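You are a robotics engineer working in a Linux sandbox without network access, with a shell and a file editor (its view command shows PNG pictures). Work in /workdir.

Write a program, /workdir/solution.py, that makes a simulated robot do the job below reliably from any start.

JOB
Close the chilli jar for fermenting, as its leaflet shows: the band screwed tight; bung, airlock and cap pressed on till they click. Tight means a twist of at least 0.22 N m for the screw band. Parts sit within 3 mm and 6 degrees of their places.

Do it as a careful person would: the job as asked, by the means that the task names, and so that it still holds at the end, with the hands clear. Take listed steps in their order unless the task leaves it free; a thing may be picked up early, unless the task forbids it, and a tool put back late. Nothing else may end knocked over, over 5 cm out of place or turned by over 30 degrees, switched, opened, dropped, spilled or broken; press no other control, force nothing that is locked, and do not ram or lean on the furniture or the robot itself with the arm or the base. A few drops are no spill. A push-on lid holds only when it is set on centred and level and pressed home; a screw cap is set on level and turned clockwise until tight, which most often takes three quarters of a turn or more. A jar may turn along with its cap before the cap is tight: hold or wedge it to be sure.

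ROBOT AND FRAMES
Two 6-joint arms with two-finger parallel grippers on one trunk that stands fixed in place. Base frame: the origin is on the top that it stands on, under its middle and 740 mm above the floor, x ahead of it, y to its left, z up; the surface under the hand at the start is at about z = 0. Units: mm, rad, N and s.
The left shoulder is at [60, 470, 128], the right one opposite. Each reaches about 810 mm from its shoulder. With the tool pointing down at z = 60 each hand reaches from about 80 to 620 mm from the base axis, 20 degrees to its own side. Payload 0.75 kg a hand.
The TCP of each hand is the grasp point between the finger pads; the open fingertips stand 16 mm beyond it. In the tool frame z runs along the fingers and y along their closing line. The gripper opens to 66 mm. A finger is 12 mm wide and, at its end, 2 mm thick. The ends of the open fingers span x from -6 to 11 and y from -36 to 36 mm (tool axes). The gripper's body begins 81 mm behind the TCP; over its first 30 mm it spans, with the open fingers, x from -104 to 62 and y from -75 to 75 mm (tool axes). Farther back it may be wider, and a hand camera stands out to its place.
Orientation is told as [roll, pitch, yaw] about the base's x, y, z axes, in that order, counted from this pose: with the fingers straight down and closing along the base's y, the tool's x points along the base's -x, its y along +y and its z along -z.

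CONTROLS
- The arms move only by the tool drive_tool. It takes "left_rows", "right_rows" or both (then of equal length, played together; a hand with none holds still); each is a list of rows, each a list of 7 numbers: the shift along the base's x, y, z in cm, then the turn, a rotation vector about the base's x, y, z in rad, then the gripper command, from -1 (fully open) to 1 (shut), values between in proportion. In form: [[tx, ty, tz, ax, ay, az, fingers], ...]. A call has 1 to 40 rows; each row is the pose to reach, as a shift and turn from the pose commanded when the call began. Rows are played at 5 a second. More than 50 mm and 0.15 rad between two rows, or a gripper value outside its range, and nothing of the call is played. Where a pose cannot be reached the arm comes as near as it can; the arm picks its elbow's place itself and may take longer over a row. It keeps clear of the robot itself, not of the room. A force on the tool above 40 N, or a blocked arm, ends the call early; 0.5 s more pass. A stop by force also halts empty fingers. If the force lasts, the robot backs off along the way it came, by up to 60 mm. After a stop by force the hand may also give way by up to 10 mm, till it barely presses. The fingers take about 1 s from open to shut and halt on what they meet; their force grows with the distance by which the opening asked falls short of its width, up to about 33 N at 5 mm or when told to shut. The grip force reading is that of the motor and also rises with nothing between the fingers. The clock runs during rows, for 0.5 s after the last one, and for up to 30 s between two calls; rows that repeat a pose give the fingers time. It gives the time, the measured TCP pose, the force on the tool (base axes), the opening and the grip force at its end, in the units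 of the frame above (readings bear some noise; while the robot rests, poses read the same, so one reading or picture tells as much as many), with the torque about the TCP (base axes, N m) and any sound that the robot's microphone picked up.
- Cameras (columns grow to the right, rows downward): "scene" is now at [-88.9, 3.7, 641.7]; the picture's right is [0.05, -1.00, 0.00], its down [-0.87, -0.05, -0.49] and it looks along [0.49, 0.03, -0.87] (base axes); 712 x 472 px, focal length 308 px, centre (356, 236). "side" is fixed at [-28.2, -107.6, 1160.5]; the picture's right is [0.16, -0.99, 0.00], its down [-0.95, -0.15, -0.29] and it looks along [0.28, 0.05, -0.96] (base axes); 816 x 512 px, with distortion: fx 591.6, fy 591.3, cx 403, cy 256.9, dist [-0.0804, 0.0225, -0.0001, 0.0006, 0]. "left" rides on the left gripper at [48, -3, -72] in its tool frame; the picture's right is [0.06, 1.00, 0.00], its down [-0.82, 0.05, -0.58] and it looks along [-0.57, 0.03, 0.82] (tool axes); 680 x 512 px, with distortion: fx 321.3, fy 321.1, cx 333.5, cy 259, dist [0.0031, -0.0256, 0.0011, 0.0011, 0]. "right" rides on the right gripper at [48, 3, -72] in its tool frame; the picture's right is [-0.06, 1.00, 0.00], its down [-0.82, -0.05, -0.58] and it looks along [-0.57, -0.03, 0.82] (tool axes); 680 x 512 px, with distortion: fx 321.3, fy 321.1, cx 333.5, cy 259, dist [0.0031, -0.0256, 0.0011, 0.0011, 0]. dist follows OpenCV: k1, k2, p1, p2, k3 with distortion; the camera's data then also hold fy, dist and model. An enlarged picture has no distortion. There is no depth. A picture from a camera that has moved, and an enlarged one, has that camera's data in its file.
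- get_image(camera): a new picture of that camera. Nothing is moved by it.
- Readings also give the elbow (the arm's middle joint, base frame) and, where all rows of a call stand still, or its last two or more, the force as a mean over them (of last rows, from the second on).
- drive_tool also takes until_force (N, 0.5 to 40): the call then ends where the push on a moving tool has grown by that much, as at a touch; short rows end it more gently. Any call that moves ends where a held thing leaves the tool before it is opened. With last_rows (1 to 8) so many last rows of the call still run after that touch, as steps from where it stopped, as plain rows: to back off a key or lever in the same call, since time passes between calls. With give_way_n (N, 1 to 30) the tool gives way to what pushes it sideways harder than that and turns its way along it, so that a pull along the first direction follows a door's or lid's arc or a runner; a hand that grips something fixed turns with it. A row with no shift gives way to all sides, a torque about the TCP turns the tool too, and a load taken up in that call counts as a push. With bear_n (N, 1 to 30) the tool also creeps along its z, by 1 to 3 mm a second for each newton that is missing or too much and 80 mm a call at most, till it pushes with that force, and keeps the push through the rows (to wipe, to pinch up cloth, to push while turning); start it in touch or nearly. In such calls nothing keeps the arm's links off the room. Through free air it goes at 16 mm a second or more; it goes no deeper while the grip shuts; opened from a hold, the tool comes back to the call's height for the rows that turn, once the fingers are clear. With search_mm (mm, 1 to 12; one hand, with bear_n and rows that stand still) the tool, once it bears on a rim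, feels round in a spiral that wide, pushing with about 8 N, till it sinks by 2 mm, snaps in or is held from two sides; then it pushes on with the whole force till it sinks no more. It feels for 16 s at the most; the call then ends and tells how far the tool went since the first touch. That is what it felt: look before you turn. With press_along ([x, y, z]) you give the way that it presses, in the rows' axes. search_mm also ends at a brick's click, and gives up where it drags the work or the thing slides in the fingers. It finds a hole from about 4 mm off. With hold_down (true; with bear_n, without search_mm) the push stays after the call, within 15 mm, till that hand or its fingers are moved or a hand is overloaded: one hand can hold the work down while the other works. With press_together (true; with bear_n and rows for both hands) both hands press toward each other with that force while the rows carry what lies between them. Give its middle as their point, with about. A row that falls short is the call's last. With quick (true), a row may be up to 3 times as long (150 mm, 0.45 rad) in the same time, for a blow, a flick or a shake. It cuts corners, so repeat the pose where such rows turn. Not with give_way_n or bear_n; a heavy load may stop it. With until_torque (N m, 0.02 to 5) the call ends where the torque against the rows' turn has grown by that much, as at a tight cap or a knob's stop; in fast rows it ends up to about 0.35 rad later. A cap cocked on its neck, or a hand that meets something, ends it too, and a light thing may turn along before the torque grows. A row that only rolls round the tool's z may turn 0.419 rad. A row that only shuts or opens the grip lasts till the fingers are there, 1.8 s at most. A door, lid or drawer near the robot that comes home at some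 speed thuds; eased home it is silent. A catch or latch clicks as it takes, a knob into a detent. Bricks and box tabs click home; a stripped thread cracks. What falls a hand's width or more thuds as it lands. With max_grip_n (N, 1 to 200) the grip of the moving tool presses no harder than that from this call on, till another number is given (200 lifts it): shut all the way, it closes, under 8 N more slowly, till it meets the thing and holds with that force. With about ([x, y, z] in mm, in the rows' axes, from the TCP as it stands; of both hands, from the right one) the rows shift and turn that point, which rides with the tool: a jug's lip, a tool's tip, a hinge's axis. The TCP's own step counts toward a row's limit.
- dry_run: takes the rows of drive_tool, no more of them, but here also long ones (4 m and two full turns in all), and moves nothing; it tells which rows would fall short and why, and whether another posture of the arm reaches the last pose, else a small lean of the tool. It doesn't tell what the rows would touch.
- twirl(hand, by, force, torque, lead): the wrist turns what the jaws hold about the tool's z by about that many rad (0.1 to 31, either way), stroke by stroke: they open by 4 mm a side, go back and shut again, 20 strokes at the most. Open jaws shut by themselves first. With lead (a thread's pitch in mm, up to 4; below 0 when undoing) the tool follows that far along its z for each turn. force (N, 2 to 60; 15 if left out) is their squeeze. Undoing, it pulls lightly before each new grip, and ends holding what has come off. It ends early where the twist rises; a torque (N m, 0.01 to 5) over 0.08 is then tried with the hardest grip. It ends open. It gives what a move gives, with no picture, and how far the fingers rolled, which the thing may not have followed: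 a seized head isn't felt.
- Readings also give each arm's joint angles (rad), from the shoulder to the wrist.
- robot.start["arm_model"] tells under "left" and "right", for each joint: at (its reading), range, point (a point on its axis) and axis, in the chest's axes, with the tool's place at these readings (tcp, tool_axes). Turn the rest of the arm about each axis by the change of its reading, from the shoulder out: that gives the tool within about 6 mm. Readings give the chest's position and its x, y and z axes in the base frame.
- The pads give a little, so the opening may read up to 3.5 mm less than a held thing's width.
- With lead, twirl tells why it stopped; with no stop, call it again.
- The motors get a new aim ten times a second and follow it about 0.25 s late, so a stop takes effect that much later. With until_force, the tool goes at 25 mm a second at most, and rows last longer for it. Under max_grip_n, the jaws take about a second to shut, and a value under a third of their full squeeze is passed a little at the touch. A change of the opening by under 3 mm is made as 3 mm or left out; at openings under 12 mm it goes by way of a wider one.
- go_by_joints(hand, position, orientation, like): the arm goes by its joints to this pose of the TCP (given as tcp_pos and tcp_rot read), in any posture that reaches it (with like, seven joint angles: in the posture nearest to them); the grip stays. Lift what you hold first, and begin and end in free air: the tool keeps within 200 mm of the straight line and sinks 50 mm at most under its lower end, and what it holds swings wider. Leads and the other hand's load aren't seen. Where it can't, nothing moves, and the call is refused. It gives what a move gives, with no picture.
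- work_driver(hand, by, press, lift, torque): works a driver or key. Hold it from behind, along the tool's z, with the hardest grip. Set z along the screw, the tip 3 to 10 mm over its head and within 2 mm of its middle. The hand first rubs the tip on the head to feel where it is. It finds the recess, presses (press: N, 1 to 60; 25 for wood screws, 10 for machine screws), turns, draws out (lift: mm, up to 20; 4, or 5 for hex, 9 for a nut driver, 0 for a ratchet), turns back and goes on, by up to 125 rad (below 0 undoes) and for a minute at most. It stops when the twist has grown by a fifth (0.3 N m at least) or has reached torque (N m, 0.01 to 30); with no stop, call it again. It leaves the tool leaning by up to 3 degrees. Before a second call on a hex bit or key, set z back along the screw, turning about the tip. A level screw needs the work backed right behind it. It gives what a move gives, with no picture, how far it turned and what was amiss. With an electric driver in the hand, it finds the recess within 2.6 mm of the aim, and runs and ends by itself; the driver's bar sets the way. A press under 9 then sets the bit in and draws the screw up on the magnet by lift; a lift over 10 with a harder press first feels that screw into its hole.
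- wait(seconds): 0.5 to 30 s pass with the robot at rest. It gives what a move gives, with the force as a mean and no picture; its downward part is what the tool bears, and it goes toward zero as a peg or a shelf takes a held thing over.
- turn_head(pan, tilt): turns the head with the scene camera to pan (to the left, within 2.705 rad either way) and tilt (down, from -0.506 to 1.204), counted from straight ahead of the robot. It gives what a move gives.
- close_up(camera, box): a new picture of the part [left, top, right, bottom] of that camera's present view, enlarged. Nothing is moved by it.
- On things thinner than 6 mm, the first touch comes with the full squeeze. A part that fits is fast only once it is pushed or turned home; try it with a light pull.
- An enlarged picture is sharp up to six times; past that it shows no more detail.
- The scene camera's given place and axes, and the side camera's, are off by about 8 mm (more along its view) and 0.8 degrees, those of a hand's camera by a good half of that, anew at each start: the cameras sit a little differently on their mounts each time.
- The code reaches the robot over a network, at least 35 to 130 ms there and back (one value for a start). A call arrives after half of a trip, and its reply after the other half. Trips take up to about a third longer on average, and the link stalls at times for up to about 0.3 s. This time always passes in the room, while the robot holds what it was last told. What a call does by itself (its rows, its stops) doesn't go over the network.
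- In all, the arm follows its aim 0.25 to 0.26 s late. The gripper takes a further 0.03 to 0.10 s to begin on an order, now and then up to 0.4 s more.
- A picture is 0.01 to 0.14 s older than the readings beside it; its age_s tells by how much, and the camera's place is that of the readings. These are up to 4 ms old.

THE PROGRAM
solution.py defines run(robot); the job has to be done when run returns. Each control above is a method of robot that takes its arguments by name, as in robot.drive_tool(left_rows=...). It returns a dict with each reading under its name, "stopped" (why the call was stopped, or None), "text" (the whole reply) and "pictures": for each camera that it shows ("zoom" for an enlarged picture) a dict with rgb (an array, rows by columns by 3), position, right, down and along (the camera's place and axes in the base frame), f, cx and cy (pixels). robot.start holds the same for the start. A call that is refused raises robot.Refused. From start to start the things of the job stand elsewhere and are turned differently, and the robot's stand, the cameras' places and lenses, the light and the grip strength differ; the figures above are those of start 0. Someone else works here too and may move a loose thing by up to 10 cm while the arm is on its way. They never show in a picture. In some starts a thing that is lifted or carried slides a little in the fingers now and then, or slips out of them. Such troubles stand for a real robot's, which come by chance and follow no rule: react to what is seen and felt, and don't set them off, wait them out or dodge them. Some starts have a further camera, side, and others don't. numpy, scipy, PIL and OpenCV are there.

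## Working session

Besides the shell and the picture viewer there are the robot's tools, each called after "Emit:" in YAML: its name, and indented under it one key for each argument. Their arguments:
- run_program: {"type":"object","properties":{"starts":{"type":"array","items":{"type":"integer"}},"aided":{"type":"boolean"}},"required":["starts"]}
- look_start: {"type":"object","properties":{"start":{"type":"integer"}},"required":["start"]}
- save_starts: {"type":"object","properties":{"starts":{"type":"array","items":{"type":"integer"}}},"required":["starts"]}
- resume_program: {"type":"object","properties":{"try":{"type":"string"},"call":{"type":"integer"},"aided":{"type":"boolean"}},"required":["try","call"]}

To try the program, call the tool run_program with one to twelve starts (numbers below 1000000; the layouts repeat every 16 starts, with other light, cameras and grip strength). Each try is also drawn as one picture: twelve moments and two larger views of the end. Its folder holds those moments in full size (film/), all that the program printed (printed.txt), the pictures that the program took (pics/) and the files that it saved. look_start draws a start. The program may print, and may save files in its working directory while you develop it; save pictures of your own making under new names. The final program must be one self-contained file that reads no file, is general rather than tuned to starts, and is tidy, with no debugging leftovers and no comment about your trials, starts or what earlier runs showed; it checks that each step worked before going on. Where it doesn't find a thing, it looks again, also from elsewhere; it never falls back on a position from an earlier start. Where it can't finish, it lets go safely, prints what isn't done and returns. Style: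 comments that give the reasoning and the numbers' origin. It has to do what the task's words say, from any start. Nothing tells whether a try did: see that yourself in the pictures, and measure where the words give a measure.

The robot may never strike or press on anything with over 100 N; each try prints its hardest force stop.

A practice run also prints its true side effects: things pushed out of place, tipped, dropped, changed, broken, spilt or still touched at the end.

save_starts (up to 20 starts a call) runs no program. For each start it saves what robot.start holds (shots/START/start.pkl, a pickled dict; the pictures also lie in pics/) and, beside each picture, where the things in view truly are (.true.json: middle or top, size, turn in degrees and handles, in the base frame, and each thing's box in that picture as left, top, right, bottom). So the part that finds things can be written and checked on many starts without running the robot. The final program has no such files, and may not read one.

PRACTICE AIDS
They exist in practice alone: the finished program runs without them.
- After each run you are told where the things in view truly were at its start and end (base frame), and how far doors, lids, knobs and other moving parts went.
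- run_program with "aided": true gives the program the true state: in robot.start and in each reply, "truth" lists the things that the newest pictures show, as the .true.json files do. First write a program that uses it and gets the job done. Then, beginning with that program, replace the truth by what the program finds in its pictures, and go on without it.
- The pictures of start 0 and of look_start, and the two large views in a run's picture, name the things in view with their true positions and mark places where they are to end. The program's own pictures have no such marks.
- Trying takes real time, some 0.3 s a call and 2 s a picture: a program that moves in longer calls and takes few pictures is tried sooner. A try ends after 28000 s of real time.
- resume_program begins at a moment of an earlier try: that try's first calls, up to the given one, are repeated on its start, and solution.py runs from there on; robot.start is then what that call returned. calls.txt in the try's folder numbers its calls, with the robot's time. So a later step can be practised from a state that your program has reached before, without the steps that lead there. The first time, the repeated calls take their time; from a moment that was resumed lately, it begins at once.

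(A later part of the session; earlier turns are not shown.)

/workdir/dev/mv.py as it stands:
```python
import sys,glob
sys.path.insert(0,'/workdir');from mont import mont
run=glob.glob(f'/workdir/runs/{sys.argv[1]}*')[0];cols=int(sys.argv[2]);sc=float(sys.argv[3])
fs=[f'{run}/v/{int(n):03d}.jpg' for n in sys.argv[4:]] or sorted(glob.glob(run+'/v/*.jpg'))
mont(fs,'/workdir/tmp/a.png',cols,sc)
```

```bash
cd /workdir && cat src/b_shapes.py src/c_vision.py
```

```text
# ---------------------------------------------------------------- the shapes

class Lathe:
    """A solid of revolution about its z, from its section: (radius, height) corners, outer wall rising."""

    def __init__(self, colour, section, clear=False):
        self.colour, self.section, self.clear, self.members = colour, np.array(section, float), clear, [self]
        self.radius, self.height = self.section.max(0)
        self.middle = Z * self.height / 2
        self.span = np.hypot(2 * self.radius, self.height)
        # The section at 0.1 mm a cell, pared by one cell so that an edge does not hide itself.
        solid = np.zeros((int(self.height * 10) + 22, int(self.radius * 10) + 12), np.uint8)
        cv2.fillPoly(solid, [np.round((self.section + [0, 1]) * 10).astype(np.int32)], 1)
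        self.solid = cv2.erode(solid, np.ones((3, 3), np.uint8))
        self.gap = self.span / 45
        rings = [(r, z, a) for r, z in self.section if r > 0
                 for a in np.linspace(0, 2 * np.pi, max(8, int(2 * np.pi * r / self.gap)), endpoint=False)]
        r, z, a = np.array(rings).T
        self.rings = np.stack([r * np.cos(a), r * np.sin(a), z], 1), np.stack([-np.sin(a), np.cos(a), 0 * a], 1)
        # Points spread through the solid: from any side they show in the part's own colour.
        z, r = np.nonzero(cv2.erode(solid, np.ones((19, 19), np.uint8), borderValue=1))
        rng = np.random.default_rng(0)
        some, a = rng.choice(len(r), 150, p=(r + 1) / (r + 1).sum()), rng.uniform(0, 2 * np.pi, 150)
        self.inside = np.stack([r[some] * np.cos(a), r[some] * np.sin(a), z[some] - 10], 1) / 10

    def depth(self, slope):
        """How far the solid reaches below its origin while its axis is this far from upright."""
        return max(0, *self.section @ [np.sin(slope), -np.cos(slope)])

    def resting(self, axis, spot):
        """The pose with this axis in which it touches the spot's level, with its middle above the spot."""
        origin = (spot - axis * self.height / 2) * [1, 1, 0] + Z * (spot[2] + self.depth(angle(axis, Z)))
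        return laid(axis, origin)

    def hides(self, points, eye):
        """Which of these points lie behind the solid, as seen from the eye (all in its own frame)."""
        hidden = np.zeros(len(points), bool)
        if self.clear:
            return hidden
        way = unit(eye - points)
        nearest = ((self.middle - points) * way).sum(1)
        near = norm(points + np.maximum(nearest, 0)[:, None] * way - self.middle, axis=1) < self.span / 2
        steps = np.r_[np.arange(0.3, 3, 0.3), np.arange(3, self.span, 0.8)]
        steps = np.maximum(nearest[near] - self.span / 2, 0)[:, None] + steps
        path = points[near, None] + steps[..., None] * way[near, None]
        r = np.clip(np.hypot(path[..., 0], path[..., 1]) * 10 + 0.5, 0, self.solid.shape[1] - 1).astype(int)
        z = np.clip(path[..., 2] * 10 + 10.5, 0, self.solid.shape[0] - 1).astype(int)
        hidden[near] = self.solid[z, r].any(1)
        return hidden

    def patches(self, eye):
        """Colours by which it is known, each with points that show in that colour."""
        return [(self.colour, self.inside)]

    def edges(self, eye):
        """Points and tangents on the rings at the section's corners and on the walls' silhouettes."""
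        points, tangents = [self.rings[0]], [self.rings[1]]
        for (r, z), (dr, dz) in zip(self.section, np.roll(self.section, -1, 0) - self.section):
            if r > 0 and (abs(dz) if self.clear else dz) > 1.5:
                grazing = (r + dr * (eye[2] - z) / dz) / (np.hypot(eye[0], eye[1]) + 1e-9)
                for side in (-1, 1) if abs(grazing) < 1 else ():
                    a = np.arctan2(eye[1], eye[0]) + side * np.arccos(grazing)
                    out = np.array([np.cos(a), np.sin(a), 0])
                    n = max(1, int(np.hypot(dr, dz) / self.gap))
                    points.append(r * out + z * Z + np.outer((np.arange(n) + 0.5) / n, dr * out + dz * Z))
                    tangents.append(np.tile(unit(dr * out + dz * Z), (n, 1)))
        points, tangents = np.vstack(points), np.vstack(tangents)
        seen = ~self.hides(points, eye)
        return points[seen], tangents[seen]


TIP = np.array([2.6, 0, 16])  # the middle between the fingertips, in the tool frame


def finger_section(width, back):
    """Corners of the +y finger, back mm behind its tip: inner -x, inner +x, outer +x, outer -x.

    The fingers are wedges; their slopes are measured in the hand cameras' pictures.
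    """
    flare = min(back, 66)
    inner, outer = width / 2 - 0.1 + 0.098 * flare, width / 2 + 0.5 + 0.31 * flare
    return np.array([[-2.6 - 0.36 * flare, inner, 16 - back], [7.8 + 0.31 * flare, inner, 16 - back],
                     [7.8 + 0.24 * flare, outer, 16 - back], [-2.6 - 0.3 * flare, outer, 16 - back]])


class Fingers:
    """The edges of both fingers that the hand's own camera sees, in the tool frame."""

    middle, members = TIP, []

    def __init__(self, width):
        self.width = width

    def edges(self, eye):
        tip, root = finger_section(self.width, 0), finger_section(self.width, 36)
        points, tangents = [], []
        for a, b, n in ((tip[0], root[0], 60), (tip[1], root[1], 40), (tip[2], root[2], 50), (tip[0], tip[1], 24)):
            for mirror in ([1, 1, 1], [1, -1, 1]):
                points.append((a + np.outer((np.arange(n) + 0.5) / n, b - a)) * mirror)
                tangents.append(np.tile(unit(b - a) * mirror, (n, 1)))
        return np.vstack(points), np.vstack(tangents)

    def cover(self, view, tool):
        """Mark the fingers, and 1 mm around them, as blocked in the view."""
        rim = [[-1, -0.5, 1], [1, -0.5, 1], [1, 1.5, 1], [-1, 1.5, 1]]
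        corners = np.vstack([finger_section(self.width, back) + rim for back in (0, 66)])
        for mirror in ([1, 1, 1], [1, -1, 1]):
            pixels = np.clip(view.project(apply(tool, corners * mirror)), -2e4, 2e4)
            cv2.fillConvexPoly(view.blocked, cv2.convexHull(pixels.astype(np.int32)), 1)


# The parts' sections, measured in enlarged pictures from several sides. Each stands as it is fitted.
SHAPES = {
    'jar': Lathe('red', [(0, 3), (38, 3), (38, 80), (35.3, 85.4), (26, 91), (26, 104), (22.4, 104), (22.4, 105.7),
                         (21.6, 106.5), (20, 106.5), (20, 91), (0, 91), (0, 80), (33.2, 80), (34.7, 78.5), (34.7, 6),
                         (0, 6)], clear=True),
    'weight': Lathe('white', [(0, 0), (16.5, 0), (18.5, 2), (18.5, 8), (16.5, 10), (7, 10), (7, 20.5), (5.5, 22), (0, 22)]),
    'seal': Lathe('orange', [(23.2, 0), (25.6, 0), (26.1, 0.5), (26.1, 3.5), (25.6, 4), (23.2, 4), (22.7, 3.5), (22.7, 0.5)]),
    'insert': Lathe('white', [(8, 0), (18.5, 0), (19.5, 1), (19.5, 5), (26, 5), (26, 8), (13, 8), (13, 16.2), (12.2, 17),
                              (8.8, 17), (8, 16.2)]),
    'band': Lathe('yellow', [(27.6, 0), (29.7, 0), (29.7, 18.7), (28.5, 20), (19.85, 20), (19.85, 17), (27.6, 17)]),
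    'bung': Lathe('black', [(4.8, 0), (6.7, 0), (7.7, 1), (7.7, 8), (11.5, 8), (11.5, 17), (10.5, 18), (6, 18), (4.8, 16.8)]),
    'airlock': Lathe('white', [(0, 0), (3, 0), (4.5, 1.5), (4.5, 16), (15, 16), (16, 17), (16, 65.6), (15.6, 66), (13, 66),
                               (13, 20), (0, 20)]),
    'float': Lathe('blue', [(8, 0), (10, 0), (10, 35), (9, 36), (0, 36), (0, 33), (8, 33)]),
    'cap': Lathe('red', [(16.3, 0), (19.5, 0), (19.5, 11.8), (18.3, 13), (0, 13), (0, 10), (16.3, 10)]),
}
FILLING = Lathe('red', [(0, 6), (34, 6), (34, 78), (0, 78)])  # the part of the jar that cannot be seen through


class Stack(Lathe):
    """The jar with the parts that are on it, as (shape, height) layers. They hide it, so all are fitted as one."""

    def __init__(self, layers):
        super().__init__(FILLING.colour, SHAPES['jar'].section, clear=True)
        self.layers = [(SHAPES['jar'], 0), *layers]
        self.members = [FILLING, *(shape for shape, _ in self.layers)]
        self.top = max(height + shape.height for shape, height in self.layers)

    def uncovered(self, points, eye, owner):
        """Which of these points of one layer no other layer hides."""
        return ~np.any([shape.hides(points - Z * height, eye - Z * height)
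                        for shape, height in [(FILLING, 0), *self.layers] if shape is not owner], 0)

    def patches(self, eye):
        """From the side the filling shows; from above the band hides it."""
        layers = [(FILLING, 0), *(layer for layer in self.layers if layer[0] is SHAPES['band'])]
        return [(shape.colour, (shape.inside + Z * height)[self.uncovered(shape.inside + Z * height, eye, shape)])
                for shape, height in layers]

    def edges(self, eye):
        seen = []
        for shape, height in self.layers:
            points, tangents = shape.edges(eye - Z * height)
            shown = self.uncovered(points + Z * height, eye, shape)
            seen.append((points[shown] + Z * height, tangents[shown]))
        return tuple(map(np.vstack, zip(*seen)))


# ---------------------------------------------------------------- seeing a part's edges

class View:
    """An undistorted picture, with the best known pose of its camera."""

    def __init__(self, picture, camera, stance):
        self.camera, self.stance = camera, stance  # stance: the joint angles, or the head camera's pose
        self.f = picture['f']
        self.centre = np.array([picture['cx'], picture['cy']]) - 0.5  # cx, cy count from a pixel's corner
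        self.rgb = picture['rgb']
        if picture.get('dist') is not None:
            ideal = np.array([[self.f, 0, self.centre[0]], [0, self.f, self.centre[1]], [0, 0, 1]])
            real = ideal.copy()
            real[1, 1] = picture.get('fy', self.f)
            self.rgb = cv2.undistort(self.rgb, real, np.array(picture['dist'], float), None, ideal)
        self.size = np.array(self.rgb.shape[1::-1])
        self.image = cv2.GaussianBlur(self.rgb.astype(np.float32), (0, 0), 0.7)
        self.pose = camera_pose(picture)
        self.blocked = np.zeros(self.rgb.shape[:2], np.uint8)  # pixels that the robot covers
        self.solids = []  # (shape, pose) of the parts that may stand in the way
        self.fields, self.tints = {}, {}

    @property
    def eye(self):
        return self.pose[:3, 3]

    def project(self, points):
        local = (points - self.eye) @ self.pose[:3, :3]
        return self.centre + self.f * local[..., :2] / np.maximum(local[..., 2:], 1)

    def ray(self, pixels):
        plane = (pixels - self.centre) / self.f
        return np.concatenate([plane, np.ones_like(plane[..., :1])], -1) @ self.pose[:3, :3].T

    def on_level(self, pixels, height):
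        ray = self.ray(pixels)
        return self.eye + ray * (height - self.eye[2]) / np.minimum(ray[..., 2:], -1e-3)

    def scale(self, point):
        """Pixels per mm at this point."""
        return self.f / max((point - self.eye) @ self.pose[:3, 2], 1)

    def shows(self, points, owner):
        """Which of these points of a shape are in the picture, and behind nothing but that shape."""
        pixels = self.project(points)
        seen = ((pixels > 4) & (pixels < self.size - 5)).all(-1)
        column, row = np.clip(np.round(pixels), 0, self.size - 1).astype(int).T
        seen &= self.blocked[row, column] == 0
        for shape, T in self.solids:
            if shape not in owner.members and seen.any():
                back = inv(T)
                seen[seen] = ~shape.hides(apply(back, points[seen]), apply(back, self.eye[None])[0])
        return seen

    def contrast(self, pixels, normals, half):
        """The colour step across each edge sample, at offsets of -half .. half pixels."""
        line = pixels[:, None] + np.arange(-half - 1, half + 2)[:, None] * normals[:, None]
        strip = 0
        for side in (-2, 0, 2):
            at = (line + side * normals[:, None, ::-1] * [1, -1]).astype(np.float32)
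            strip = strip + cv2.remap(self.image, at[..., 0], at[..., 1], cv2.INTER_LINEAR,
                                      borderMode=cv2.BORDER_REPLICATE)
        return norm(strip[:, 2:] - strip[:, :-2], axis=-1) / 3

    def field(self, blur):
        """Edge directions as (cos 2a, sin 2a), faded where the step is under some 8 grey levels."""
        if blur not in self.fields:
            smooth = cv2.GaussianBlur(self.image, (0, 0), blur)
            gx, gy = cv2.Sobel(smooth, -1, 1, 0) / 4, cv2.Sobel(smooth, -1, 0, 1) / 4
            power = (gx * gx + gy * gy).sum(-1) + (12 / blur) ** 2
            self.fields[blur] = np.stack([(gx * gx - gy * gy).sum(-1), 2 * (gx * gy).sum(-1)]) / power
        return self.fields[blur]

    def tint(self, colour):
        """How well each pixel has this colour (0 .. 1), judged against the grey mat around it."""
        if not self.tints:
            free = self.blocked == 0
            image = self.image + 4
            dull = np.ptp(image, axis=2) / image.max(2)
            grey = np.median(image[free & (dull <= np.median(dull[free]))], axis=0)
            hue, saturation, value = cv2.split(cv2.cvtColor(image / grey, cv2.COLOR_RGB2HSV))
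            # The mat's own brightness varies with sun and shade: take its median over 130 mm.
            shrink = min(31 / (130 * self.scale(self.on_level(self.size / 2, 0))), 1)
            small = cv2.resize(np.where(free, value, 1), None, fx=shrink, fy=shrink, interpolation=cv2.INTER_AREA)
            mat = cv2.medianBlur(np.clip(small * 80, 1, 255).astype(np.uint8), 31)
            light = value / cv2.resize(mat.astype(np.float32) / 80, value.shape[::-1])
            for name, (middle, width, least) in HUES.items():
                off = np.abs((hue - middle + 180) % 360 - 180)
                self.tints[name] = ramp(off, width + 5, width - 3) * ramp(saturation, least - 0.08, least + 0.08)
            self.tints['wood'] *= ramp(light, 0.6, 0.9)
            self.tints['white'] = ramp(light, 1.03, 1.35) * ramp(saturation, 0.4, 0.28)
            self.tints['black'] = ramp(light, 0.9, 0.35) * ramp(saturation * light, 0.3, 0.2)
            self.tints['mat'] = ramp(np.abs(np.log(light)), 0.5, 0.3) * ramp(saturation, 0.35, 0.25)
        return self.tints[colour]

    def tint_at(self, colour, points):
        column, row = np.clip(np.round(self.project(points)), 0, self.size - 1).astype(int).T
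        return self.tint(colour)[row, column]


# Hue and its half width in degrees, and the least saturation, as measured on the parts.
HUES = {'red': (0, 12, 0.33), 'orange': (16, 10, 0.38), 'wood': (31, 13, 0.22), 'yellow': (51, 9, 0.25),
        'blue': (225, 20, 0.35)}


def ramp(value, zero, one):
    return np.clip((value - zero) / (one - zero), 0, 1)


def camera_pose(picture):
    axes = np.stack([picture['right'], picture['down'], picture['along']], 1)
    return pose(Rotation.from_matrix(axes).as_matrix(), np.array(picture['position'], float))


def outline(view, shape, T):
    """The shape's visible edge samples at pose T: own coordinates, pixels and normals in the picture."""
    points, tangents = shape.edges(apply(inv(T), view.eye[None])[0])
    seen = view.shows(apply(T, points), shape)
    points, tangents = points[seen], tangents[seen]
    pixels = view.project(apply(T, points))
    along = unit(view.project(apply(T, points + 0.01 * tangents)) - pixels)
    return points, pixels, along[:, ::-1] * [-1, 1]


def in_view(view, shape, T):
    """The share of the shape's outline that the view shows."""
    return view.shows(apply(T, shape.edges(apply(inv(T), view.eye[None])[0])[0]), shape).mean()


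def slide(view, shape, T, reach):
    """Slide the outline over the picture by up to reach mm; return its best match and the pose there."""
    _, pixels, normals = outline(view, shape, T)
    if len(pixels) < 20:
        return -1.0, T
    scale = view.scale(T[:3, 3])
    n = int(reach * scale) + 1
    field = np.pad(view.field(max(1.5, round(scale / 2))), ((0, 0), (n, n), (n, n)))
    every = len(pixels) // 150 + 1
    match = 0
    for (x, y), (a, b) in zip(np.round(pixels[::every]).astype(int), normals[::every].astype(np.float32)):
        window = field[:, y:y + 2 * n + 1, x:x + 2 * n + 1]
        match = match + window[0] * (a * a - b * b) + window[1] * (2 * a * b)
    y, x = np.unravel_index(match.argmax(), match.shape)
    middle = apply(T, shape.middle[None])[0]
    there = view.eye + view.ray(view.project(middle) + [x - n, y - n]) * view.f / view.scale(middle)
    return match.max() / len(pixels[::every]), shifted(T, there - middle)


def snap(slopes, contrast, stiffness, pull, spread, tries):
    """Find the small motion that lays the most edge samples on edges of the picture.

    slopes: pixels per unit of motion for each sample. The prior pulls toward the motion `pull`.
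    Rings that lie close together are easily mistaken for each other, so many first guesses
    are annealed side by side and the best is kept.
    """
    before, at, after = contrast[:, :-2], contrast[:, 1:-1], contrast[:, 2:]
    half = at.shape[1] // 2
    index, sample = np.arange(at.shape[1]), np.arange(len(at))
    peak = (at > before) & (at >= after) & (at > 5)  # 5 grey levels is above the cameras' grain
    offset = index - half + 0.5 * (before - after) / np.minimum(before - 2 * at + after, -1e-6)
    strength = np.where(peak, at / (at + 15), 0)
    below = np.maximum.accumulate(np.where(peak, index, -999), 1)
    above = np.minimum.accumulate(np.where(peak, index, 999)[:, ::-1], 1)[:, ::-1]
    nearest = np.clip(np.where(index - below <= above - index, below, above), 0, 2 * half)
    strength = strength[sample[:, None], nearest]
    offset = np.where(strength > 0, offset[sample[:, None], nearest], 0)

    n = len(stiffness)
    scatter = np.linalg.cholesky(inv(2 * slopes.T @ slopes / len(slopes) / spread ** 2 + stiffness))
    motion = np.random.default_rng(0).standard_normal((tries, n)) @ scatter.T
    motion[0] = 0
    squares = (slopes[:, :, None] * slopes[:, None, :]).reshape(len(slopes), -1)
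    for sigma in [*np.geomspace(max(0.3 * spread, 1.5), 1, 8), 1]:
        shift = motion @ slopes.T
        k = np.clip(np.round(shift).astype(int) + half, 0, 2 * half)
        weight = strength[sample, k] * np.exp(-0.5 * np.minimum(((offset[sample, k] - shift) / sigma) ** 2, 50))
        # Neighbouring samples err alike, so ten of them count as one.
        gain = 0.1 / sigma ** 2
        score = 0.1 * weight.sum(1) - 0.5 * np.einsum('ki,ij,kj->k', motion - pull, stiffness, motion - pull)
        normal = gain * (weight @ squares).reshape(-1, n, n) + stiffness
        motion = np.linalg.solve(normal, (gain * (weight * offset[sample, k]) @ slopes + stiffness @ pull)[..., None])
        motion = motion[..., 0]
    best = score.argmax()
    return motion[best], weight[best].mean(), normal[best]


Fit = namedtuple('Fit', 'pose support sureness share')
NO_FIT = Fit(None, 0.0, None, 0.0)


def fit(view, shape, guess, sigma):
    """Fit the shape's edges, from a guess that is within some 4 mm in the picture.

    sigma is the guess's doubt: along the shape's x, y, z, then about its x, y (and z, if that shows).
    The Fit holds the pose, the mean edge strength under the outline (0 .. 1), the information
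    matrix of the pose in the same terms as sigma, and the share of the outline that is in view.
    """
    n, T = len(sigma), guess
    stiffness = np.diag(1 / np.square(sigma))
    scale = view.scale(apply(T, shape.middle[None])[0])
    for spread, tries in ((max(2 * scale, 2), 120), (max(0.7 * scale, 1), 50), (1, 1)):
        points, pixels, normals = outline(view, shape, T)
        if len(points) < 20:
            return NO_FIT
        motions = [points + 0.01 * e for e in (X, Y, Z)] + [points + 0.01 * np.cross(e / 100, points) for e in (X, Y, Z)]
        slopes = np.stack([((view.project(apply(T, p)) - pixels) * normals).sum(1) for p in motions], 1)
        slopes = (slopes * [100, 100, 100, 1e4, 1e4, 1e4])[:, :n]
        back = inv(T) @ guess
        pull = np.r_[back[:3, 3], rotvec(back[:3, :3])][:n]
        motion, support, sureness = snap(slopes, view.contrast(pixels, normals, int(3 * spread) + 5),
                                         stiffness, pull, spread, tries)
        T = T @ pose(rot(np.r_[motion[3:], 0][:3]), motion[:3])
    return Fit(T, support, sureness, in_view(view, shape, T))


# ---------------------------------------------------------------- finding a part anywhere

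# The table within the arms' reach, as a grid of 2 mm cells.
CELL = 2.0
GRID = np.stack(np.meshgrid(np.arange(-60, 560, CELL), np.arange(-420, 620, CELL), [0], indexing='ij'), -1)[:, :, 0]


def cell(points):
    index = np.round((points[..., :2] - GRID[0, 0, :2]) / CELL).astype(int)
    return tuple(np.moveaxis(np.clip(index, 0, np.array(GRID.shape[:2]) - 1), -1, 0))


def from_above(view, values, height):
    """Values given for each pixel, laid out on the grid as they lie at this height; 0 out of view."""
    pixels = view.project(GRID + Z * height).astype(np.float32)
    return cv2.remap((values * (view.blocked == 0)).astype(np.float32), pixels[..., 0], pixels[..., 1], cv2.INTER_LINEAR)


def blobs(view, shape, area):
    """The places in the area (a mask on the grid) where a patch of the shape's size and colour stands out most."""
    plan = from_above(view, view.tint(shape.colour), max(shape.height * 0.4, 10))
    n = int(0.9 * shape.radius / CELL)
    disc = cv2.getStructuringElement(cv2.MORPH_ELLIPSE, (2 * n + 1, 2 * n + 1)).astype(np.float32)
    if shape.inside[:, :2].std() * np.sqrt(2) > 0.8 * shape.radius:
        disc = cv2.circle(disc, (n, n), int(0.6 * n), 0, -1)  # a ring
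    score = (cv2.filter2D(plan, -1, disc / disc.sum()) - 0.9 * cv2.GaussianBlur(plan, (0, 0), 1.3 * n)) * area
    for _ in range(9 if shape.colour in ('black', 'white') else 5):  # shadows are black, too, and glare is white
        best = np.unravel_index(score.argmax(), score.shape)
        if score[best] < 0.04:
            return
        yield GRID[best]
        score[norm(GRID - GRID[best], axis=-1) < shape.radius + 4] = 0


def agreement(view, shape, T):
    """The outline's pixels, and how well the picture's edges run along it at each (-1 .. 1)."""
    _, pixels, normals = outline(view, shape, T)
    column, row = np.round(pixels).astype(int).T
    cos2, sin2 = view.field(max(1.5, round(view.scale(T[:3, 3]) / 3)))[:, row, column]
    a, b = normals.T
    return pixels, cos2 * (a * a - b * b) + sin2 * 2 * a * b


def likeness(view, shape, T):
    """How well the picture bears out the part at this pose: its edges' directions, and its colour."""
    pixels, edges = agreement(view, shape, T)
    if len(pixels) < 20:
        return 0.0
    # The colour has to end at the outline: it is compared with a hem 4 mm outside.
    hull = cv2.convexHull(pixels.astype(np.float32))[:, 0]
    hem = np.linspace(hull, np.roll(hull, 1, 0), 4, endpoint=False).reshape(-1, 2)
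    length = np.tile(norm(hull - np.roll(hull, 1, 0), axis=1), 4)
    hem += unit(hem - hull.mean(0)) * 4 * view.scale(T[:3, 3])
    column, row = np.clip(np.round(hem), 0, view.size - 1).astype(int).T
    tints = []
    for colour, points in shape.patches(apply(inv(T), view.eye[None])[0]):
        points = apply(T, points)[view.shows(apply(T, points), shape)]
        if len(points) >= 15:
            tints.append(view.tint_at(colour, points).mean() - np.average(view.tint(colour)[row, column], weights=length))
    return edges.mean() * np.clip(0.2 + 1.3 * max(tints, default=0.3), 0.1, 1.0)


def search(view, shape, area, slopes):
    """All plausible finds of the part, resting with its axis at one of these slopes, as (likeness, Fit)."""
    axes = directions(slopes, 24)
    for spot in blobs(view, shape, area):
        tried = [slide(view, shape, shape.resting(axis, spot), max(0.35 * shape.span, 18)) for axis in axes]
        tried.sort(key=lambda each: -each[0])
        for match, T in tried[:4]:
            if match > 0.2 and match > 0.75 * tried[0][0]:
                depth = 8 + 4 * (view.camera != 'scene')
                found = fit(view, shape, T, [depth] * 3 + [0.15 if abs(T[2, 2]) < 0.9 else 0.02, 0.02])
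                if found.share > 0.45:
                    yield likeness(view, shape, found.pose), found
```

```bash
cd /workdir && cat src/h_hands.py
```

```text
# ---------------------------------------------------------------- looking, picking and putting down

class Hands:
    """Both arms at the bench. One works at a time; the other waits above its own side."""

    def __init__(self, robot):
        self.robot, start = robot, robot.start
        sides = ('left', 'right')
        chains = {side: Chain(start['arm_model'][side], np.array(start['chest position'])) for side in sides}
        mounts = {side: inv(tool_reading(start, side)) @ camera_pose(start['pictures'][side]) for side in sides}
        self.survey = Survey(chains, mounts)
        self.arms = [Arm(robot, side, self.survey) for side in sides]
        self.bench = Bench(self.survey, self.arms)
        robot.turn_head(pan=0.15, tilt=1.1)  # the table between the arms fills the picture
        self.head = robot.get_image(camera='scene')['pictures']['scene']

    # ---- getting about

    def travel(self, arm, T):
        """Go by way of the air above the jar; before coming down near it, see that it is still in its place."""
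        jar = self.bench.jar
        *over, goal = self.bench.room().route(arm, self.survey.joints(arm.side, T))
        if jar.pose is not None and norm((T - jar.pose)[:2, 3]) < 280 and arm.chain.tool(over[-1])[2, 3] > T[2, 3] + 25:
            arm.travel(over)
            over, view = [], self.head_view(jar.corners(margin=60))
            if view.shows(jar.corners(), jar.shape).mean() > 0.7:
                self.measure(view, jar)
        arm.travel([*over, goal])

    def park(self, arm):
        T = pose(DOWNWARD, arm.chain.shoulder + [240, 0, 190])
        if norm(arm.tool[:3, 3] - T[:3, 3]) > 60:
            self.travel(arm, T)

    def use(self, arm):
        for other in self.arms:
            if other is not arm:
                self.park(other)

    def calibrate(self, arm):
        """Look at the parts from differently turned and leaned poses, then at the hand's own fingers."""
        self.use(arm)
        arm.open_to(66)
        spots = np.array([thing.middle for thing in self.bench.standing() if thing.mark is not None])
        near = spots[np.argsort(norm(spots - arm.chain.shoulder, axis=1))[:5]]
        aim = (near.mean(0) + spots[0]) / 2 * [1, 1, 0]  # the first is the jar, where precision counts most
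        out = unit((aim - arm.chain.shoulder) * [1, 1, 0])
        for yaw, lean in ((-1.5, 0.15), (0, -0.3), (0, 0.15), (1.5, 0.15)):
            R = rot(Z * (np.arctan2(out[1], out[0]) + yaw)) @ rot(Y * lean) @ DOWNWARD
            sightline = R @ unit([-0.35, 0, 1])
            poses = np.array([pose(R, aim + sightline * height / sightline[2] - R @ HAND_CAMERA - out * nearer)
                              for nearer in (0, 30, -30, 60, -60, 90, -90, 130, -130, 180, 240) for height in (250, 290, 330)])
            q = self.survey.joints(arm.side, poses)
            good = (arm.chain.spare(q) > 0.05) & (self.bench.room().clearance(arm, q, 66) > 40)
            if good.any():
                self.travel(arm, poses[good.argmax()])
                self.bench.sight(arm.look())
        arm.open_to(30)
        fingers = Fingers(arm.width)
        view = arm.look(apply(arm.tool, fingers.edges(None)[0] * [1.2, 1.2, 1] + Z * 4))
        view.blocked[:] = 0
        found = fit(view, fingers, slide(view, fingers, arm.tool, 5)[1], [2.5] * 3 + [0.02] * 3)
        if found.support > 0.4:
            self.survey.add_fingers(view, found)
            self.bench.adjust(view)
        return True

    def lookout(self, arm, spot, distances=(220, 280, 350, 450)):
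        """Cost and tool pose for a look at this spot from above, well clear of everything."""
        options = [(distance / 100 + 2 * abs(lean - 0.3), R, distance) for distance in distances for lean in (0.3, 0.55, 0, -0.3)
                   for R in SPINS[::2, :3, :3] @ rot(Y * lean) @ DOWNWARD]
        poses = np.array([pose(R, spot - R @ (HAND_CAMERA + unit([-0.6, 0, 0.8]) * distance)) for _, R, distance in options])
        q = self.survey.joints(arm.side, poses)
        room, eyes = self.bench.room(), apply(poses, HAND_CAMERA[None])
        sightlines = spot + (eyes - spot) * np.linspace(0.25, 1, 12)[:, None]
        good = (arm.chain.spare(q) > 0.05) & (room.clearance(arm, q, 66) > 35) & (poses[:, 2, 3] > room.overhead)
        cost = np.array([option[0] for option in options]) + 0.3 * np.abs(q - arm.q).sum(1)
        cost += 3 * (room.gap(sightlines, np.full(12, 10.0)) < 0)
        return np.where(good, cost, np.inf).min(), poses[np.where(good, cost, np.inf).argmin()]

    def look_down(self, spot):
        """Bring the handiest free arm's camera over this spot."""
        cost, T, arm = min(((*self.lookout(arm, spot), arm) for arm in self.arms if not arm.held), key=lambda each: each[0])
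        if cost < np.inf:
            self.use(arm)
            arm.open_to(66)
            self.travel(arm, T)
            return arm

    # ---- finding

    def head_view(self, points):
        """An enlarged picture of these points from the head, with the arms marked as blocked."""
        box = frame_box(self.head, View(self.head, 'scene', None).project(points))
        picture = self.robot.close_up(camera='scene', box=box)['pictures']['zoom']
        view = self.bench.furnish(View(picture, 'scene', camera_pose(picture)))
        for arm in self.arms:
            for centre, radius in zip(*arm_balls(arm, arm.q, arm.width, arm.load)):
                pixel = np.clip(view.project(centre), -9999, 9999).astype(int).tolist()
                cv2.circle(view.blocked, pixel, int(min((radius + 8) * view.scale(centre), 999)), 1, -1)
        return view

    def head_views(self, spots):
        """Pictures of 310 x 370 mm of the table around each spot, with the arms out of the way."""
        for arm in self.arms:
            self.park(arm)
        return [self.head_view(np.array(list(itertools.product((x - 155, x + 155), (y - 185, y + 185), [20]))))
                for x, y in spots]

    def find(self, thing):
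        """Search ever more widely for a thing whose place is not known, and look at it from near by."""
        def in_views(views, reach=np.inf):
            return self.bench.recognise(views, thing, reach) and self.inspect(thing)

        def from_hand(spot):
            arm = self.look_down(np.r_[spot, 0])
            return arm and in_views([arm.look()])

        last = [] if thing.former is None else [thing.former[:2]]
        if not (last and in_views(self.head_views(last), 150) or in_views(self.head_views(TILES))
                or thing.carried and self.find_on_jar(thing) or any(map(from_hand, last + TILES))):
            raise Trouble('the %s is nowhere to be seen' % thing.name)

    def find_on_jar(self, thing):
        """A part that has left the fingers may have come down on the jar."""
        jar = self.bench.jar
        arm = self.look_down(jar.pose[:3, 3] + Z * thing.part.rim)
        view = arm and arm.look(jar.corners(margin=35))
        return arm and self.bench.on_jar(view, thing, self.measure(view, jar), 0.4)

    def inspect(self, thing):
        """Make sure from near by that a doubtful find is the part, and of how it lies."""
        arm = not thing.sure and self.look_down(thing.middle)
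        if arm:
            spot, view = thing.middle, arm.look(thing.corners(margin=35))
            self.bench.sight(view)
            self.bench.forget(thing)
            if not self.bench.recognise([view], thing, 70):
                thing.mistaken.append(spot)
        return thing.pose is not None

    def measure(self, view, thing, slack=3.0):
        """The thing's pose in this view; if it is not where it was, it is noted as moved."""
        bench = self.bench
        found = bench.sight(view).get(thing) or bench.track(view, thing, slack)
        if not found or likeness(view, thing.shape, found.pose) < 0.12:
            bench.forget(thing)
            raise Trouble('the %s is not where it was' % thing.name)
        return bench.settled(thing, found)

    # ---- choosing hand and grasp

    def cheapest(self, arm, stations, width, room, handicap=0):
        """Cost and first pose of the best of several alternatives; stations are the tool poses that each passes."""
        q = self.survey.joints(arm.side, np.array(stations))
        spare = arm.chain.spare(q).min(0)
        cost = np.full(len(spare), np.inf)
        good = spare > 0.02
        if good.any():
            gap = room.clearance(arm, q[:, good], width).min(0)
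            cost[good] = np.where(gap > 2, 30 / np.maximum(gap, 1), np.inf) + 0.3 / (spare[good] + 0.1)
            cost[good] += 0.25 * np.abs(q[0, good, 5]) + 0.5 * np.abs(q[0, good, 3])
            # What has gone wrong once is tried another way.
            cost += handicap + 2 * sum(norm(q[0] - mishap, axis=1) < 0.5 for mishap in arm.mishaps)
        return cost.min(), stations[0][cost.argmin()]

    def grasps(self, thing, T):
        """The ways to take the thing at the pose T: for each arm and each lean of the tool to its axis, the best."""
        bench, part = self.bench, thing.part
        room = bench.room(thing, *([bench.jar, *bench.fitted()] if thing.perched else []))
        slope = np.degrees(angle(T[:3, 2], Z))
        level = T[2, 3] - thing.shape.depth(np.radians(slope))
        # The fingers close along a level line, or 15 degrees off it if the hand is in a tight spot.
        slant = np.abs((T @ SPINS)[:, 2, 1])
        starts, handicap = (T @ SPINS)[slant < 0.3], 15 * slant[slant < 0.3]
        for arm, lean in itertools.product(self.arms, range(-180, 180, 10)):
            R = rot(Y * np.radians(lean)) @ DOWNWARD
            if slope < 30 and abs(lean) <= part.lean:
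                width, tip = part.width, Z * (part.grip + 0.06 * abs(lean))
                tip = tip + Y * (thing.shape.radius - width / 2) * (thing.name == 'seal')
            elif part.waist and abs(abs(lean) - slope) < 55:
                width, tip = part.waist[1], Z * part.waist[0] + R[:, 2] * min(thing.shape.height / 5, 6)
                # The fingertip is 10 mm wide; leaning, its corner has to stay off the table.
                low = apply(T, tip[None])[0, 2] - level - 5 * np.sin(np.radians(abs(abs(lean) - slope)))
                tip = tip - R[:, 2] * max(1.5 - low, 0)
            else:
                continue
            # The band will turn with the wrist, so its axis is the tool's own.
            hold = inv(pose(R, tip - R @ (TIP * (Z if thing.name == 'band' else 1))))
            tools = starts @ inv(hold)
            stations = [tools, tools @ pose(origin=-Z * 70), shifted(tools, Z * 35)]
            cost, tool = self.cheapest(arm, stations, opening(width), room, handicap)
            if cost < np.inf:
                yield Grasp(cost + 0.06 * min(abs(lean), 45) + 0.01 * abs(lean), arm, hold, width, tool)

    def placing(self, grasp, goals, rise, room):
        """Cost and tool pose for setting a part, held so, at the best of these goals."""
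        tools = goals @ inv(grasp.hold)
        return self.cheapest(grasp.arm, [tools, shifted(tools, Z * rise)], min(grasp.width + 8, Arm.WIDEST), room)

    # ---- picking

    def approach(self, thing, grasp):
        """Come near in two steps, measuring the thing anew at each; return the tool pose that takes it."""
        arm, tool = grasp.arm, grasp.tool
        self.use(arm)
        arm.open_to(66)
        self.travel(arm, tool @ pose(origin=-Z * 70))
        for back in (30, 17):
            view = arm.look(thing.corners(margin=8) if back < 30 else None)
            T, planned = self.measure(view, thing, back / 2), tool @ grasp.hold
            other = self.bench.turned_over(view, thing, T) if back < 30 and not thing.perched else None
            if other is not None:
                self.bench.set_down(thing, *self.bench.grounded(view, thing, other))
                raise Trouble('the %s lies the other way round' % thing.name)
            if abs(T[2, 2]) < 0.87:
                tool = turned(tool, swing(unit(planned[:3, 2] * [1, 1, 0]), unit(T[:3, 2] * [1, 1, 0])), planned[:3, 3])
            tool = shifted(tool, T[:3, 3] - planned[:3, 3])
            if back < 30:
                arm.open_to(opening(grasp.width))
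            arm.go(tool @ pose(origin=-Z * back), back / 20)
        return tool

    def pick(self, thing, grasp):
        arm = grasp.arm
        tool = self.approach(thing, grasp)
        arm.go(tool @ pose(origin=-Z * 6), 1.5)
        arm.go(shifted(tool, Z * 1.5), 0.8)
        arm.lower(tool)
        arm.squeeze(thing.part.squeeze)
        if not 0.5 * grasp.width < arm.width < grasp.width + 4:
            raise Trouble('the fingers have not closed on the %s' % thing.name)
        arm.held, arm.hold, arm.span, arm.fumbles = thing, grasp.hold, grasp.width, 0
        thing.mark, thing.carried, thing.perched = None, True, False
        arm.go(shifted(arm.tool, Z * 35), 5)

    def see_hold(self, arm, view):
        """Measure how the part really sits between the fingers; it may have slid, or swung about their line."""
        thing, held = arm.held, arm.tool @ arm.hold
        self.bench.furnish(view)
        pivot = apply(arm.tool, TIP[None] - Z * 3)[0]
        # A slide along the line of sight changes only its size in the picture, so several depths are tried.
        sight = unit(pivot - view.eye)
        match, T = max((slide(view, thing.shape, shifted(held, sight * depth), 8) for depth in range(-9, 10, 3)),
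                       key=lambda each: each[0])
        for swung in (0, -0.25, 0.25, -0.5, 0.5, -0.8, 0.8) if match < 0.35 else ():
            other = slide(view, thing.shape, turned(held, arm.tool[:3, 1] * swung, pivot), 15)
            match, T = other if other[0] > match else (match, T)
        found = fit(view, thing.shape, T, [2] * 3 + [0.08] * 2)
        if found.support > 0.25:
            arm.hold = inv(arm.tool) @ found.pose
            self.bench.furnish(view)
            if angle(found.pose[:3, 2], held[:3, 2]) > 0.2:
                raise Trouble('the %s has swung in the fingers' % thing.name)
        return found.support > 0.25

    def aligned(self, arm, tool, origin, axis=Z):
        """The tool pose near this one that puts the held part's origin and axis here."""
        T = tool @ arm.hold
        return shifted(turned(tool, swing(T[:3, 2], axis), T[:3, 3]), origin - T[:3, 3])

    def let_go(self, arm):
        """Open by 4 mm a side, or to 14 mm (below 12 the gripper goes by way of a wider opening), and draw back."""
        arm.relax()
        arm.held = None
        arm.open_to(max(arm.span + 8, 14))
        arm.go(arm.tool @ pose(origin=-Z * 40), 5)

    def put_down(self, arm, tool, rest):
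        """Set the held part on the table, in the pose rest."""
        thing = arm.held
        self.travel(arm, shifted(tool, Z * 35))
        self.see_hold(arm, arm.look(thing.corners(arm.tool @ arm.hold, 8)))
        tool = self.aligned(arm, tool, rest[:3, 3], rest[:3, 2])
        arm.go(shifted(tool, Z * 7), 1.5)
        arm.lower(tool)
        self.bench.set_down(thing, rest, 0, doubt=3)
        self.let_go(arm)

    def recover(self):
        """After a mishap: note what has been lost, and get the fingers clear of what they were at."""
        for arm in self.arms:
            if arm.held and arm.empty:
                arm.held.former = (arm.tool @ arm.hold)[:3, 3] * [1, 1, 0]
                self.bench.forget(arm.held)
                arm.held = None
            arm.fumbles += 1
            arm.mishaps.append(arm.q)
            arm.relax()
            if not arm.held and arm.grip == 1:
                arm.open_to(max(arm.width + 8, 14))
            if arm.tool[2, 3] < self.bench.room().overhead + 40:
                arm.glide(shifted(arm.tool, Z * 40) if arm.held else arm.tool @ pose(origin=-Z * 40))


HAND_CAMERA = np.array([48.0, 0, -72])  # in the tool frame
TILES = list(itertools.product((150, 380), (115, 400, -170)))  # middles of overlapping pictures of the table


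def opening(width):
    return min(width + 18, Arm.WIDEST)
```

```bash
cd /workdir && cat src/i_job.py; python3 dev/mv.py 033_start58 2 1.0 63 67; cat dev/off.py dev/ck.py
```

```text
# ---------------------------------------------------------------- the job

class Job(Hands):
    PITCH = 4 / (2 * np.pi)  # the band sinks by 4 mm a turn

    def __init__(self, robot):
        super().__init__(robot)
        self.twists = []  # what the wrist has read while turning the band

    def look_round(self):
        bench, views = self.bench, self.head_views(TILES)
        bench.find_holder(views)
        bench.recognise_all(views)
        for arm in self.arms:
            self.persist(self.calibrate, arm)
        bench.find_holder([bench.furnish(view) for view in views])
        for thing in bench.things.values():
            try:
                if thing.pose is None or not self.inspect(thing):
                    self.find(thing)
            except Trouble:
                self.recover()  # it is sought again when its turn comes

    # ---- planning

    def seating(self, thing, grasp):
        """Cost and tool pose for seating the part, held so."""
        part, bench = thing.part, self.bench
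        if angle(grasp.hold[:3, 2], -Z) > np.radians(part.lean + 12) or grasp.width != part.width or bench.jar.pose is None:
            return np.inf, None
        if grasp.hold[0, 2] < -0.45:  # the hand's camera would hang underneath, and not see the jar
            return np.inf, None
        goals = shifted(SPINS, bench.jar.pose[:3, 3] + Z * part.seat)
        return self.placing(grasp, goals, part.rim - part.seat + 45, bench.room(thing, bench.jar, *bench.fitted()))

    def direct(self, thing, grasps):
        """Cost and grasp of the best way straight to the seat; (inf, None) if there is none."""
        options = [(grasp.cost + self.seating(thing, grasp)[0], grasp) for grasp in grasps]
        return min([(np.inf, None), *options], key=lambda option: option[0])

    def staging(self, thing, grasps):
        """Grasp, tool pose and resting pose for setting the part down where it can be taken better.

        That hands it over to the other arm, or turns it: by a quarter each time, as the tool
        leans one way to pick it up and the other way to set it down.
        """
        room, options = self.bench.room(thing), []
        for spot, gap in self.bench.free_spots(thing):
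            ways = []
            for axis in directions([slope for slope in thing.slopes if slope < 2], 8):
                rest = thing.shape.resting(axis, spot)
                for grasp in grasps:
                    if abs(angle(grasp.hold[:3, 2], -Z) - angle(axis, Z)) < 1:
                        cost, tool = self.placing(grasp, rest @ (SPINS if axis[2] > 0.9 else SPINS[::12]), 35, room)
                        ways.append((grasp.cost + cost + 4 * angle(axis, Z) + 30 / gap, grasp, tool, rest))
            # For each way of resting only the best grasp counts, and only the three best ways are followed up.
            ways = {id(way[3]): way for way in sorted(ways, key=lambda way: -way[0]) if way[0] < np.inf}
            for cost, *way in sorted(ways.values(), key=lambda way: way[0])[:3]:
                # Where the next grasp cannot reach the seat yet, a spot near the jar is the best way on.
                onward = self.direct(thing, self.grasps(thing, way[2]))[0]
                options.append((cost + min(onward, 50 + norm(spot - self.bench.jar.former) / 30), *way))
        if not options:
            if not any(arm.held for arm in self.arms):
                self.bench.doubt(thing)
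            raise Trouble('neither hand can bring the %s nearer to its seat' % thing.name)
        return min(options, key=lambda option: option[0])[1:]

    def sweep(self, arm, tool, pivot):
        """The tool pose from which the wrist has its longest clear turn clockwise, and that turn."""
        rolls = np.arange(2.9, -2.95, -0.1)
        tools = turned(tool, np.outer(rolls - self.survey.joints(arm.side, tool)[5], Z), pivot)
        room = self.bench.room(self.bench.jar, *self.bench.fitted())
        clear = room.clearance(arm, self.survey.joints(arm.side, tools), Arm.WIDEST) > 8
        lengths = [np.argmin([*clear[k:], False]) for k in range(len(clear))]
        if max(lengths) < 6:
            raise Trouble('there is no room to turn the band')
        return tools[np.argmax(lengths)], 0.1 * (max(lengths) - 1)

    def tips_on(self, thing):
        """The arm and the tool pose that set both fingertips on the top of a part on the jar."""
        top = thing.pose[:3, 3] + Z * thing.shape.height
        room, options = self.bench.room(self.bench.jar, *self.bench.fitted()), []
        for arm, lean in itertools.product(self.arms, (0,) if thing.name == 'band' else (0, -0.25, 0.25, -0.5, 0.5)):
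            R = rot(Y * lean) @ DOWNWARD
            # A leaning fingertip touches with its lower corner; on the band the tool turns about its own axis.
            touch = TIP * Z if thing.name == 'band' else TIP - X * 5.2 * np.sign(lean)
            tools = shifted(SPINS, top) @ pose(R, -R @ touch)
            cost, tool = self.cheapest(arm, [tools, shifted(tools, Z * 35)], Arm.WIDEST, room)
            options.append((cost + 4 * abs(lean) + norm((arm.tool - tool)[:3, 3]) / 200, arm, tool))
        cost, arm, tool = min(options, key=lambda option: option[0])
        if cost == np.inf:
            raise Trouble('neither hand reaches the top of the jar')
        return arm, tool

    # ---- setting a part on

    def aim(self, arm, rim):
        """Measure the held part and the jar in one picture; return the middle of the rim that it goes onto."""
        thing, jar = arm.held, self.bench.jar
        view = arm.look(np.vstack([thing.corners(arm.tool @ arm.hold, 4), jar.corners()[8:]]))
        if not self.see_hold(arm, view):
            raise Trouble('the %s is not seen in the fingers' % thing.name)
        if in_view(view, jar.shape, jar.pose) < 0.27:  # the part hides it; the last measure stands
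            return rim
        return apply(self.measure(view, jar), Z[None] * thing.part.rim)[0]

    def set_on(self, arm, tool):
        """Carry the part over its seat, centre it by eye, and lower it till it rests there."""
        thing, part, clicks = arm.held, arm.held.part, arm.clicks
        if thing.name == 'band':
            tool, stroke = self.sweep(arm, tool, self.bench.jar.pose[:3, 3])
        # The first look is from a little aside, or the part would hide the rim.
        aside = -unit(tool[:3, 0] * [1, 1, 0]) * 18
        self.travel(arm, self.aligned(arm, tool, self.bench.jar.pose[:3, 3] + Z * (part.rim + 45) + aside))
        rim = self.bench.jar.pose[:3, 3] + Z * part.rim
        for height in (18, 7):
            rim = self.aim(arm, rim)
            arm.go(self.aligned(arm, tool, rim + Z * height), height / 9)
        arm.go(self.aligned(arm, tool, rim + Z * 3), 0.8)
        goal = self.aligned(arm, tool, rim - Z * (part.rim - part.seat))
        if thing.name == 'float':
            # The fingers do not fit into the airlock: they stop at its rim, and the float slides in.
            goal = shifted(goal, Z * (rim[2] + 1 - apply(goal, finger_section(arm.width, 0))[:, 2].min()))
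        left = arm.lower(goal)
        # The arm is true to about 1 mm, the fits are closer. The soft seal may hang on the lip without being felt.
        for radius in (1.5, 2.5):
            if left > part.loose + 2 or (thing.name, radius) == ('seal', 1.5):
                arm.nestle(goal, radius)
                left = arm.lower(goal)
        if left > part.loose + 5:
            raise Trouble('the %s has met the rim' % thing.name)
        if thing.name == 'band':
            # The first stroke is made in the grip, which keeps the band level while its thread takes.
            for turn in np.linspace(0, stroke, 6)[1:]:
                arm.demand(arm.bear(turned(goal, -Z * turn, rim), 6, self.PITCH * stroke / 5))
            left = arm.tool[2, 3] - goal[2, 3]
        thing.fast = arm.clicks > clicks
        self.bench.seat(thing, max(left, 0) if part.tips and not thing.fast else 0)
        self.let_go(arm)

    # ---- making it fast

    def check_seat(self, thing, arm, tool):
        """Look at the part from over the jar; return the tool pose moved to where its top truly is."""
        bench, top = self.bench, thing.pose[:3, 3] + Z * thing.shape.height
        self.use(arm)
        self.travel(arm, shifted(tool, Z * 35))
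        arm.open_to(Arm.WIDEST)
        view = arm.look(np.vstack([thing.corners(margin=10), bench.jar.corners()[8:]]))
        jar = self.measure(view, bench.jar)
        if not bench.on_jar(view, thing, jar, 0.2):
            thing.former = bench.jar.former
            bench.forget(thing)
        if thing.proud is None:
            raise Trouble('the %s is not in its seat' % thing.name)
        return shifted(tool, (apply(jar, Z[None] * top[2])[0] - top) * [1, 1, 0])

    def rest_tips(self, thing, arm, tool):
        arm.open_to(thing.part.tips)
        arm.go(shifted(tool, Z * 12), 2)
        arm.go(shifted(tool, Z * 6), 0.8)
        arm.lower(shifted(tool, -Z * (thing.proud + 1)), 2)

    def press(self, thing, arm, tool):
        """Press ever harder till it clicks. The robot stops itself at 40 N, and its friction reads as some 5 N."""
        home, clicks = tool[2, 3] - thing.proud, arm.clicks
        self.rest_tips(thing, arm, tool)
        for force in range(8, 35, 4):
            arm.bear(tool, force)
            log('press', force, arm.tool[2, 3] - home)
            if arm.clicks > clicks:
                break
        thing.fast = arm.clicks > clicks
        return arm.tool[2, 3] - home

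    def tighten(self, thing, arm, tool, stroke):
        """One stroke on the band's top face, under a push that also keeps the jar from turning along.

        The jar's foot holds 0.015 N m for each newton, so 30 N are good for twice the 0.22 N m asked;
        beyond that the jar slips, which spares the thread. The twist is counted from what the wrist
        reads while the band still turns freely; that is all of the wrist's friction and some 0.06 more.
        """
        home, turn, twist, twists = tool[2, 3] - thing.proud, 0, 0, self.twists
        self.rest_tips(thing, arm, tool)
        arm.bear(tool, 15)
        while turn < stroke - 0.25 and not thing.fast:
            turn += 0.25 if twist < 0.08 else 0.12
            arm.demand(arm.bear(turned(tool, -Z * turn, tool[:3, 3]), 30))
            twists.append(arm.torque[2])
            last, twist = twist, twists[-1] - min(np.median(twists), 0.2)
            log('twist', turn, twists[-1], arm.tool[2, 3] - home, arm.miss(tool)[0])
            thing.fast = (last + twist) / 2 > 0.22
        return arm.tool[2, 3] - home

    def finish(self, thing):
        """See that the part is in its seat, and make it fast there if it is not yet."""
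        arm, tool = self.tips_on(thing)
        if thing.fast or not thing.part.tips:
            self.check_seat(thing, arm, tool)
            thing.home = True
            return
        if thing.name == 'band':
            tool, stroke = self.sweep(arm, tool, tool[:3, 3])
            left = self.tighten(thing, arm, self.check_seat(thing, arm, tool), stroke)
        else:
            left = self.press(thing, arm, self.check_seat(thing, arm, tool))
        arm.relax()
        arm.go(shifted(arm.tool, Z * 35), 5)
        self.bench.seat(thing, 0 if thing.fast and left < 2 else max(left, 0))

    # ---- the order of things

    def next_step(self, thing):
        """Take the part one step on from wherever it is; return whether it is home."""
        if thing.pose is None:
            self.find(thing)
        arm = next((arm for arm in self.arms if arm.held), None)
        if arm:
            cost, tool = self.seating(thing, arm.grasp)
            if cost < np.inf and arm.fumbles < 3:
                self.set_on(arm, tool)
            else:
                self.lay_down(arm)
        elif thing.proud is not None:
            self.finish(thing)
        else:
            grasps = list(self.grasps(thing, thing.pose))
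            self.pick(thing, self.direct(thing, grasps)[1] or self.staging(thing, grasps)[0])
        return thing.home

    def lay_down(self, arm):
        self.put_down(arm, *self.staging(arm.held, [arm.grasp])[1:])

    def persist(self, step, subject):
        """Repeat a step till it says that it is done. A part takes up to ten; the rest are for mishaps."""
        troubles = []
        for _ in range(40):
            try:
                if self.bench.jar.pose is None:
                    self.find(self.bench.jar)
                if step(subject):
                    return
            except Trouble as trouble:
                troubles.append(trouble)
                self.recover()
                if len(troubles) == 12:
                    raise
        raise Trouble('forty steps did not bring it home')

    def withdraw(self, arm):
        """Lay down what is still held, and take the hand away."""
        for _ in range(4):
            try:
                if arm.held:
                    self.lay_down(arm)
                return self.park(arm)
            except Trouble:
                self.recover()


def run(robot):
    job = Job(robot)
    parts = [job.bench.things[name] for name in PARTS]
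    try:
        job.look_round()
        for thing in parts:
            job.persist(job.next_step, thing)
    except Trouble as trouble:
        print('Not done: %s (%s).' % (', '.join(thing.name for thing in parts if not thing.home), trouble))
    for arm in job.arms:
        job.withdraw(arm)
import sys;sys.path.insert(0,'/workdir/dev');sys.path.insert(0,'/workdir')
from main import *
import main,glob,json,pickle,re,time,os
from PIL import Image
from mont import mont
np.set_printoptions(precision=2,suppress=True,linewidth=220)
LONG={'jar':'chilli jar','weight':'stoneware weight','seal':'rubber seal','insert':'lid insert','band':'screw band','bung':'rubber bung','airlock':'airlock','float':'airlock float','cap':'airlock cap'}
def truth(s):return {x['name']:x for x in json.load(open(f'/workdir/shots/{s%16}/pics/000_scene.true.json'))['things']}
def load(run,n):
    fs=[g for g in sorted(glob.glob(f'{run}/pics/*.png')) if '/000_' not in g];k=numbers(run).index(n);sm=lambda g:np.array(Image.open(g).convert('RGB').resize((64,48)),float)
    ref=sm(f'{run}/v/{n:03d}.jpg');f=min(fs[max(k-3,0):k+5],key=lambda g:np.abs(sm(g)-ref).mean());p=json.load(open(f[:-4]+'.json'));p['rgb']=np.array(Image.open(f).convert('RGB'))
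    d=pickle.load(open(f'{run}/v/{n:03d}.pkl','rb'));v=View(p,d['camera'],d['stance']);v.pose=d['pose'];v.n=n;v.d=d
    v.blocked=np.unpackbits(d['blocked'])[:v.blocked.size].reshape(v.blocked.shape).copy()
    v.solids=[(SHAPES.get(k,FILLING),T) for k,T in d['solids']];return v
def numbers(run):return [int(os.path.basename(f)[:3]) for f in sorted(glob.glob(run+'/v/*.pkl')) if '/000.' not in f]
def draw(v,items,crop=None):
    im=v.rgb.copy()
    for sh,T in items:
        for p in outline(v,sh,T)[1][::2]:cv2.circle(im,tuple(np.round(p*8).astype(int)),5,(0,255,0),-1,cv2.LINE_AA,3)
    return Image.fromarray(im)
# offline access to checkpoints
import sys,os;sys.path.insert(0,'/workdir/dev');sys.path.insert(0,'/workdir')
os.makedirs('/workdir/tmp/w_start0',exist_ok=True);os.chdir('/workdir/tmp/w_start0')
exec(open('/workdir/dev/main.py').read()+open('/workdir/dev/hooks.py').read())
class Dummy:
    start={'time':0};Refused=Exception
def ck(path):return restore(Dummy(),path)[0]
```

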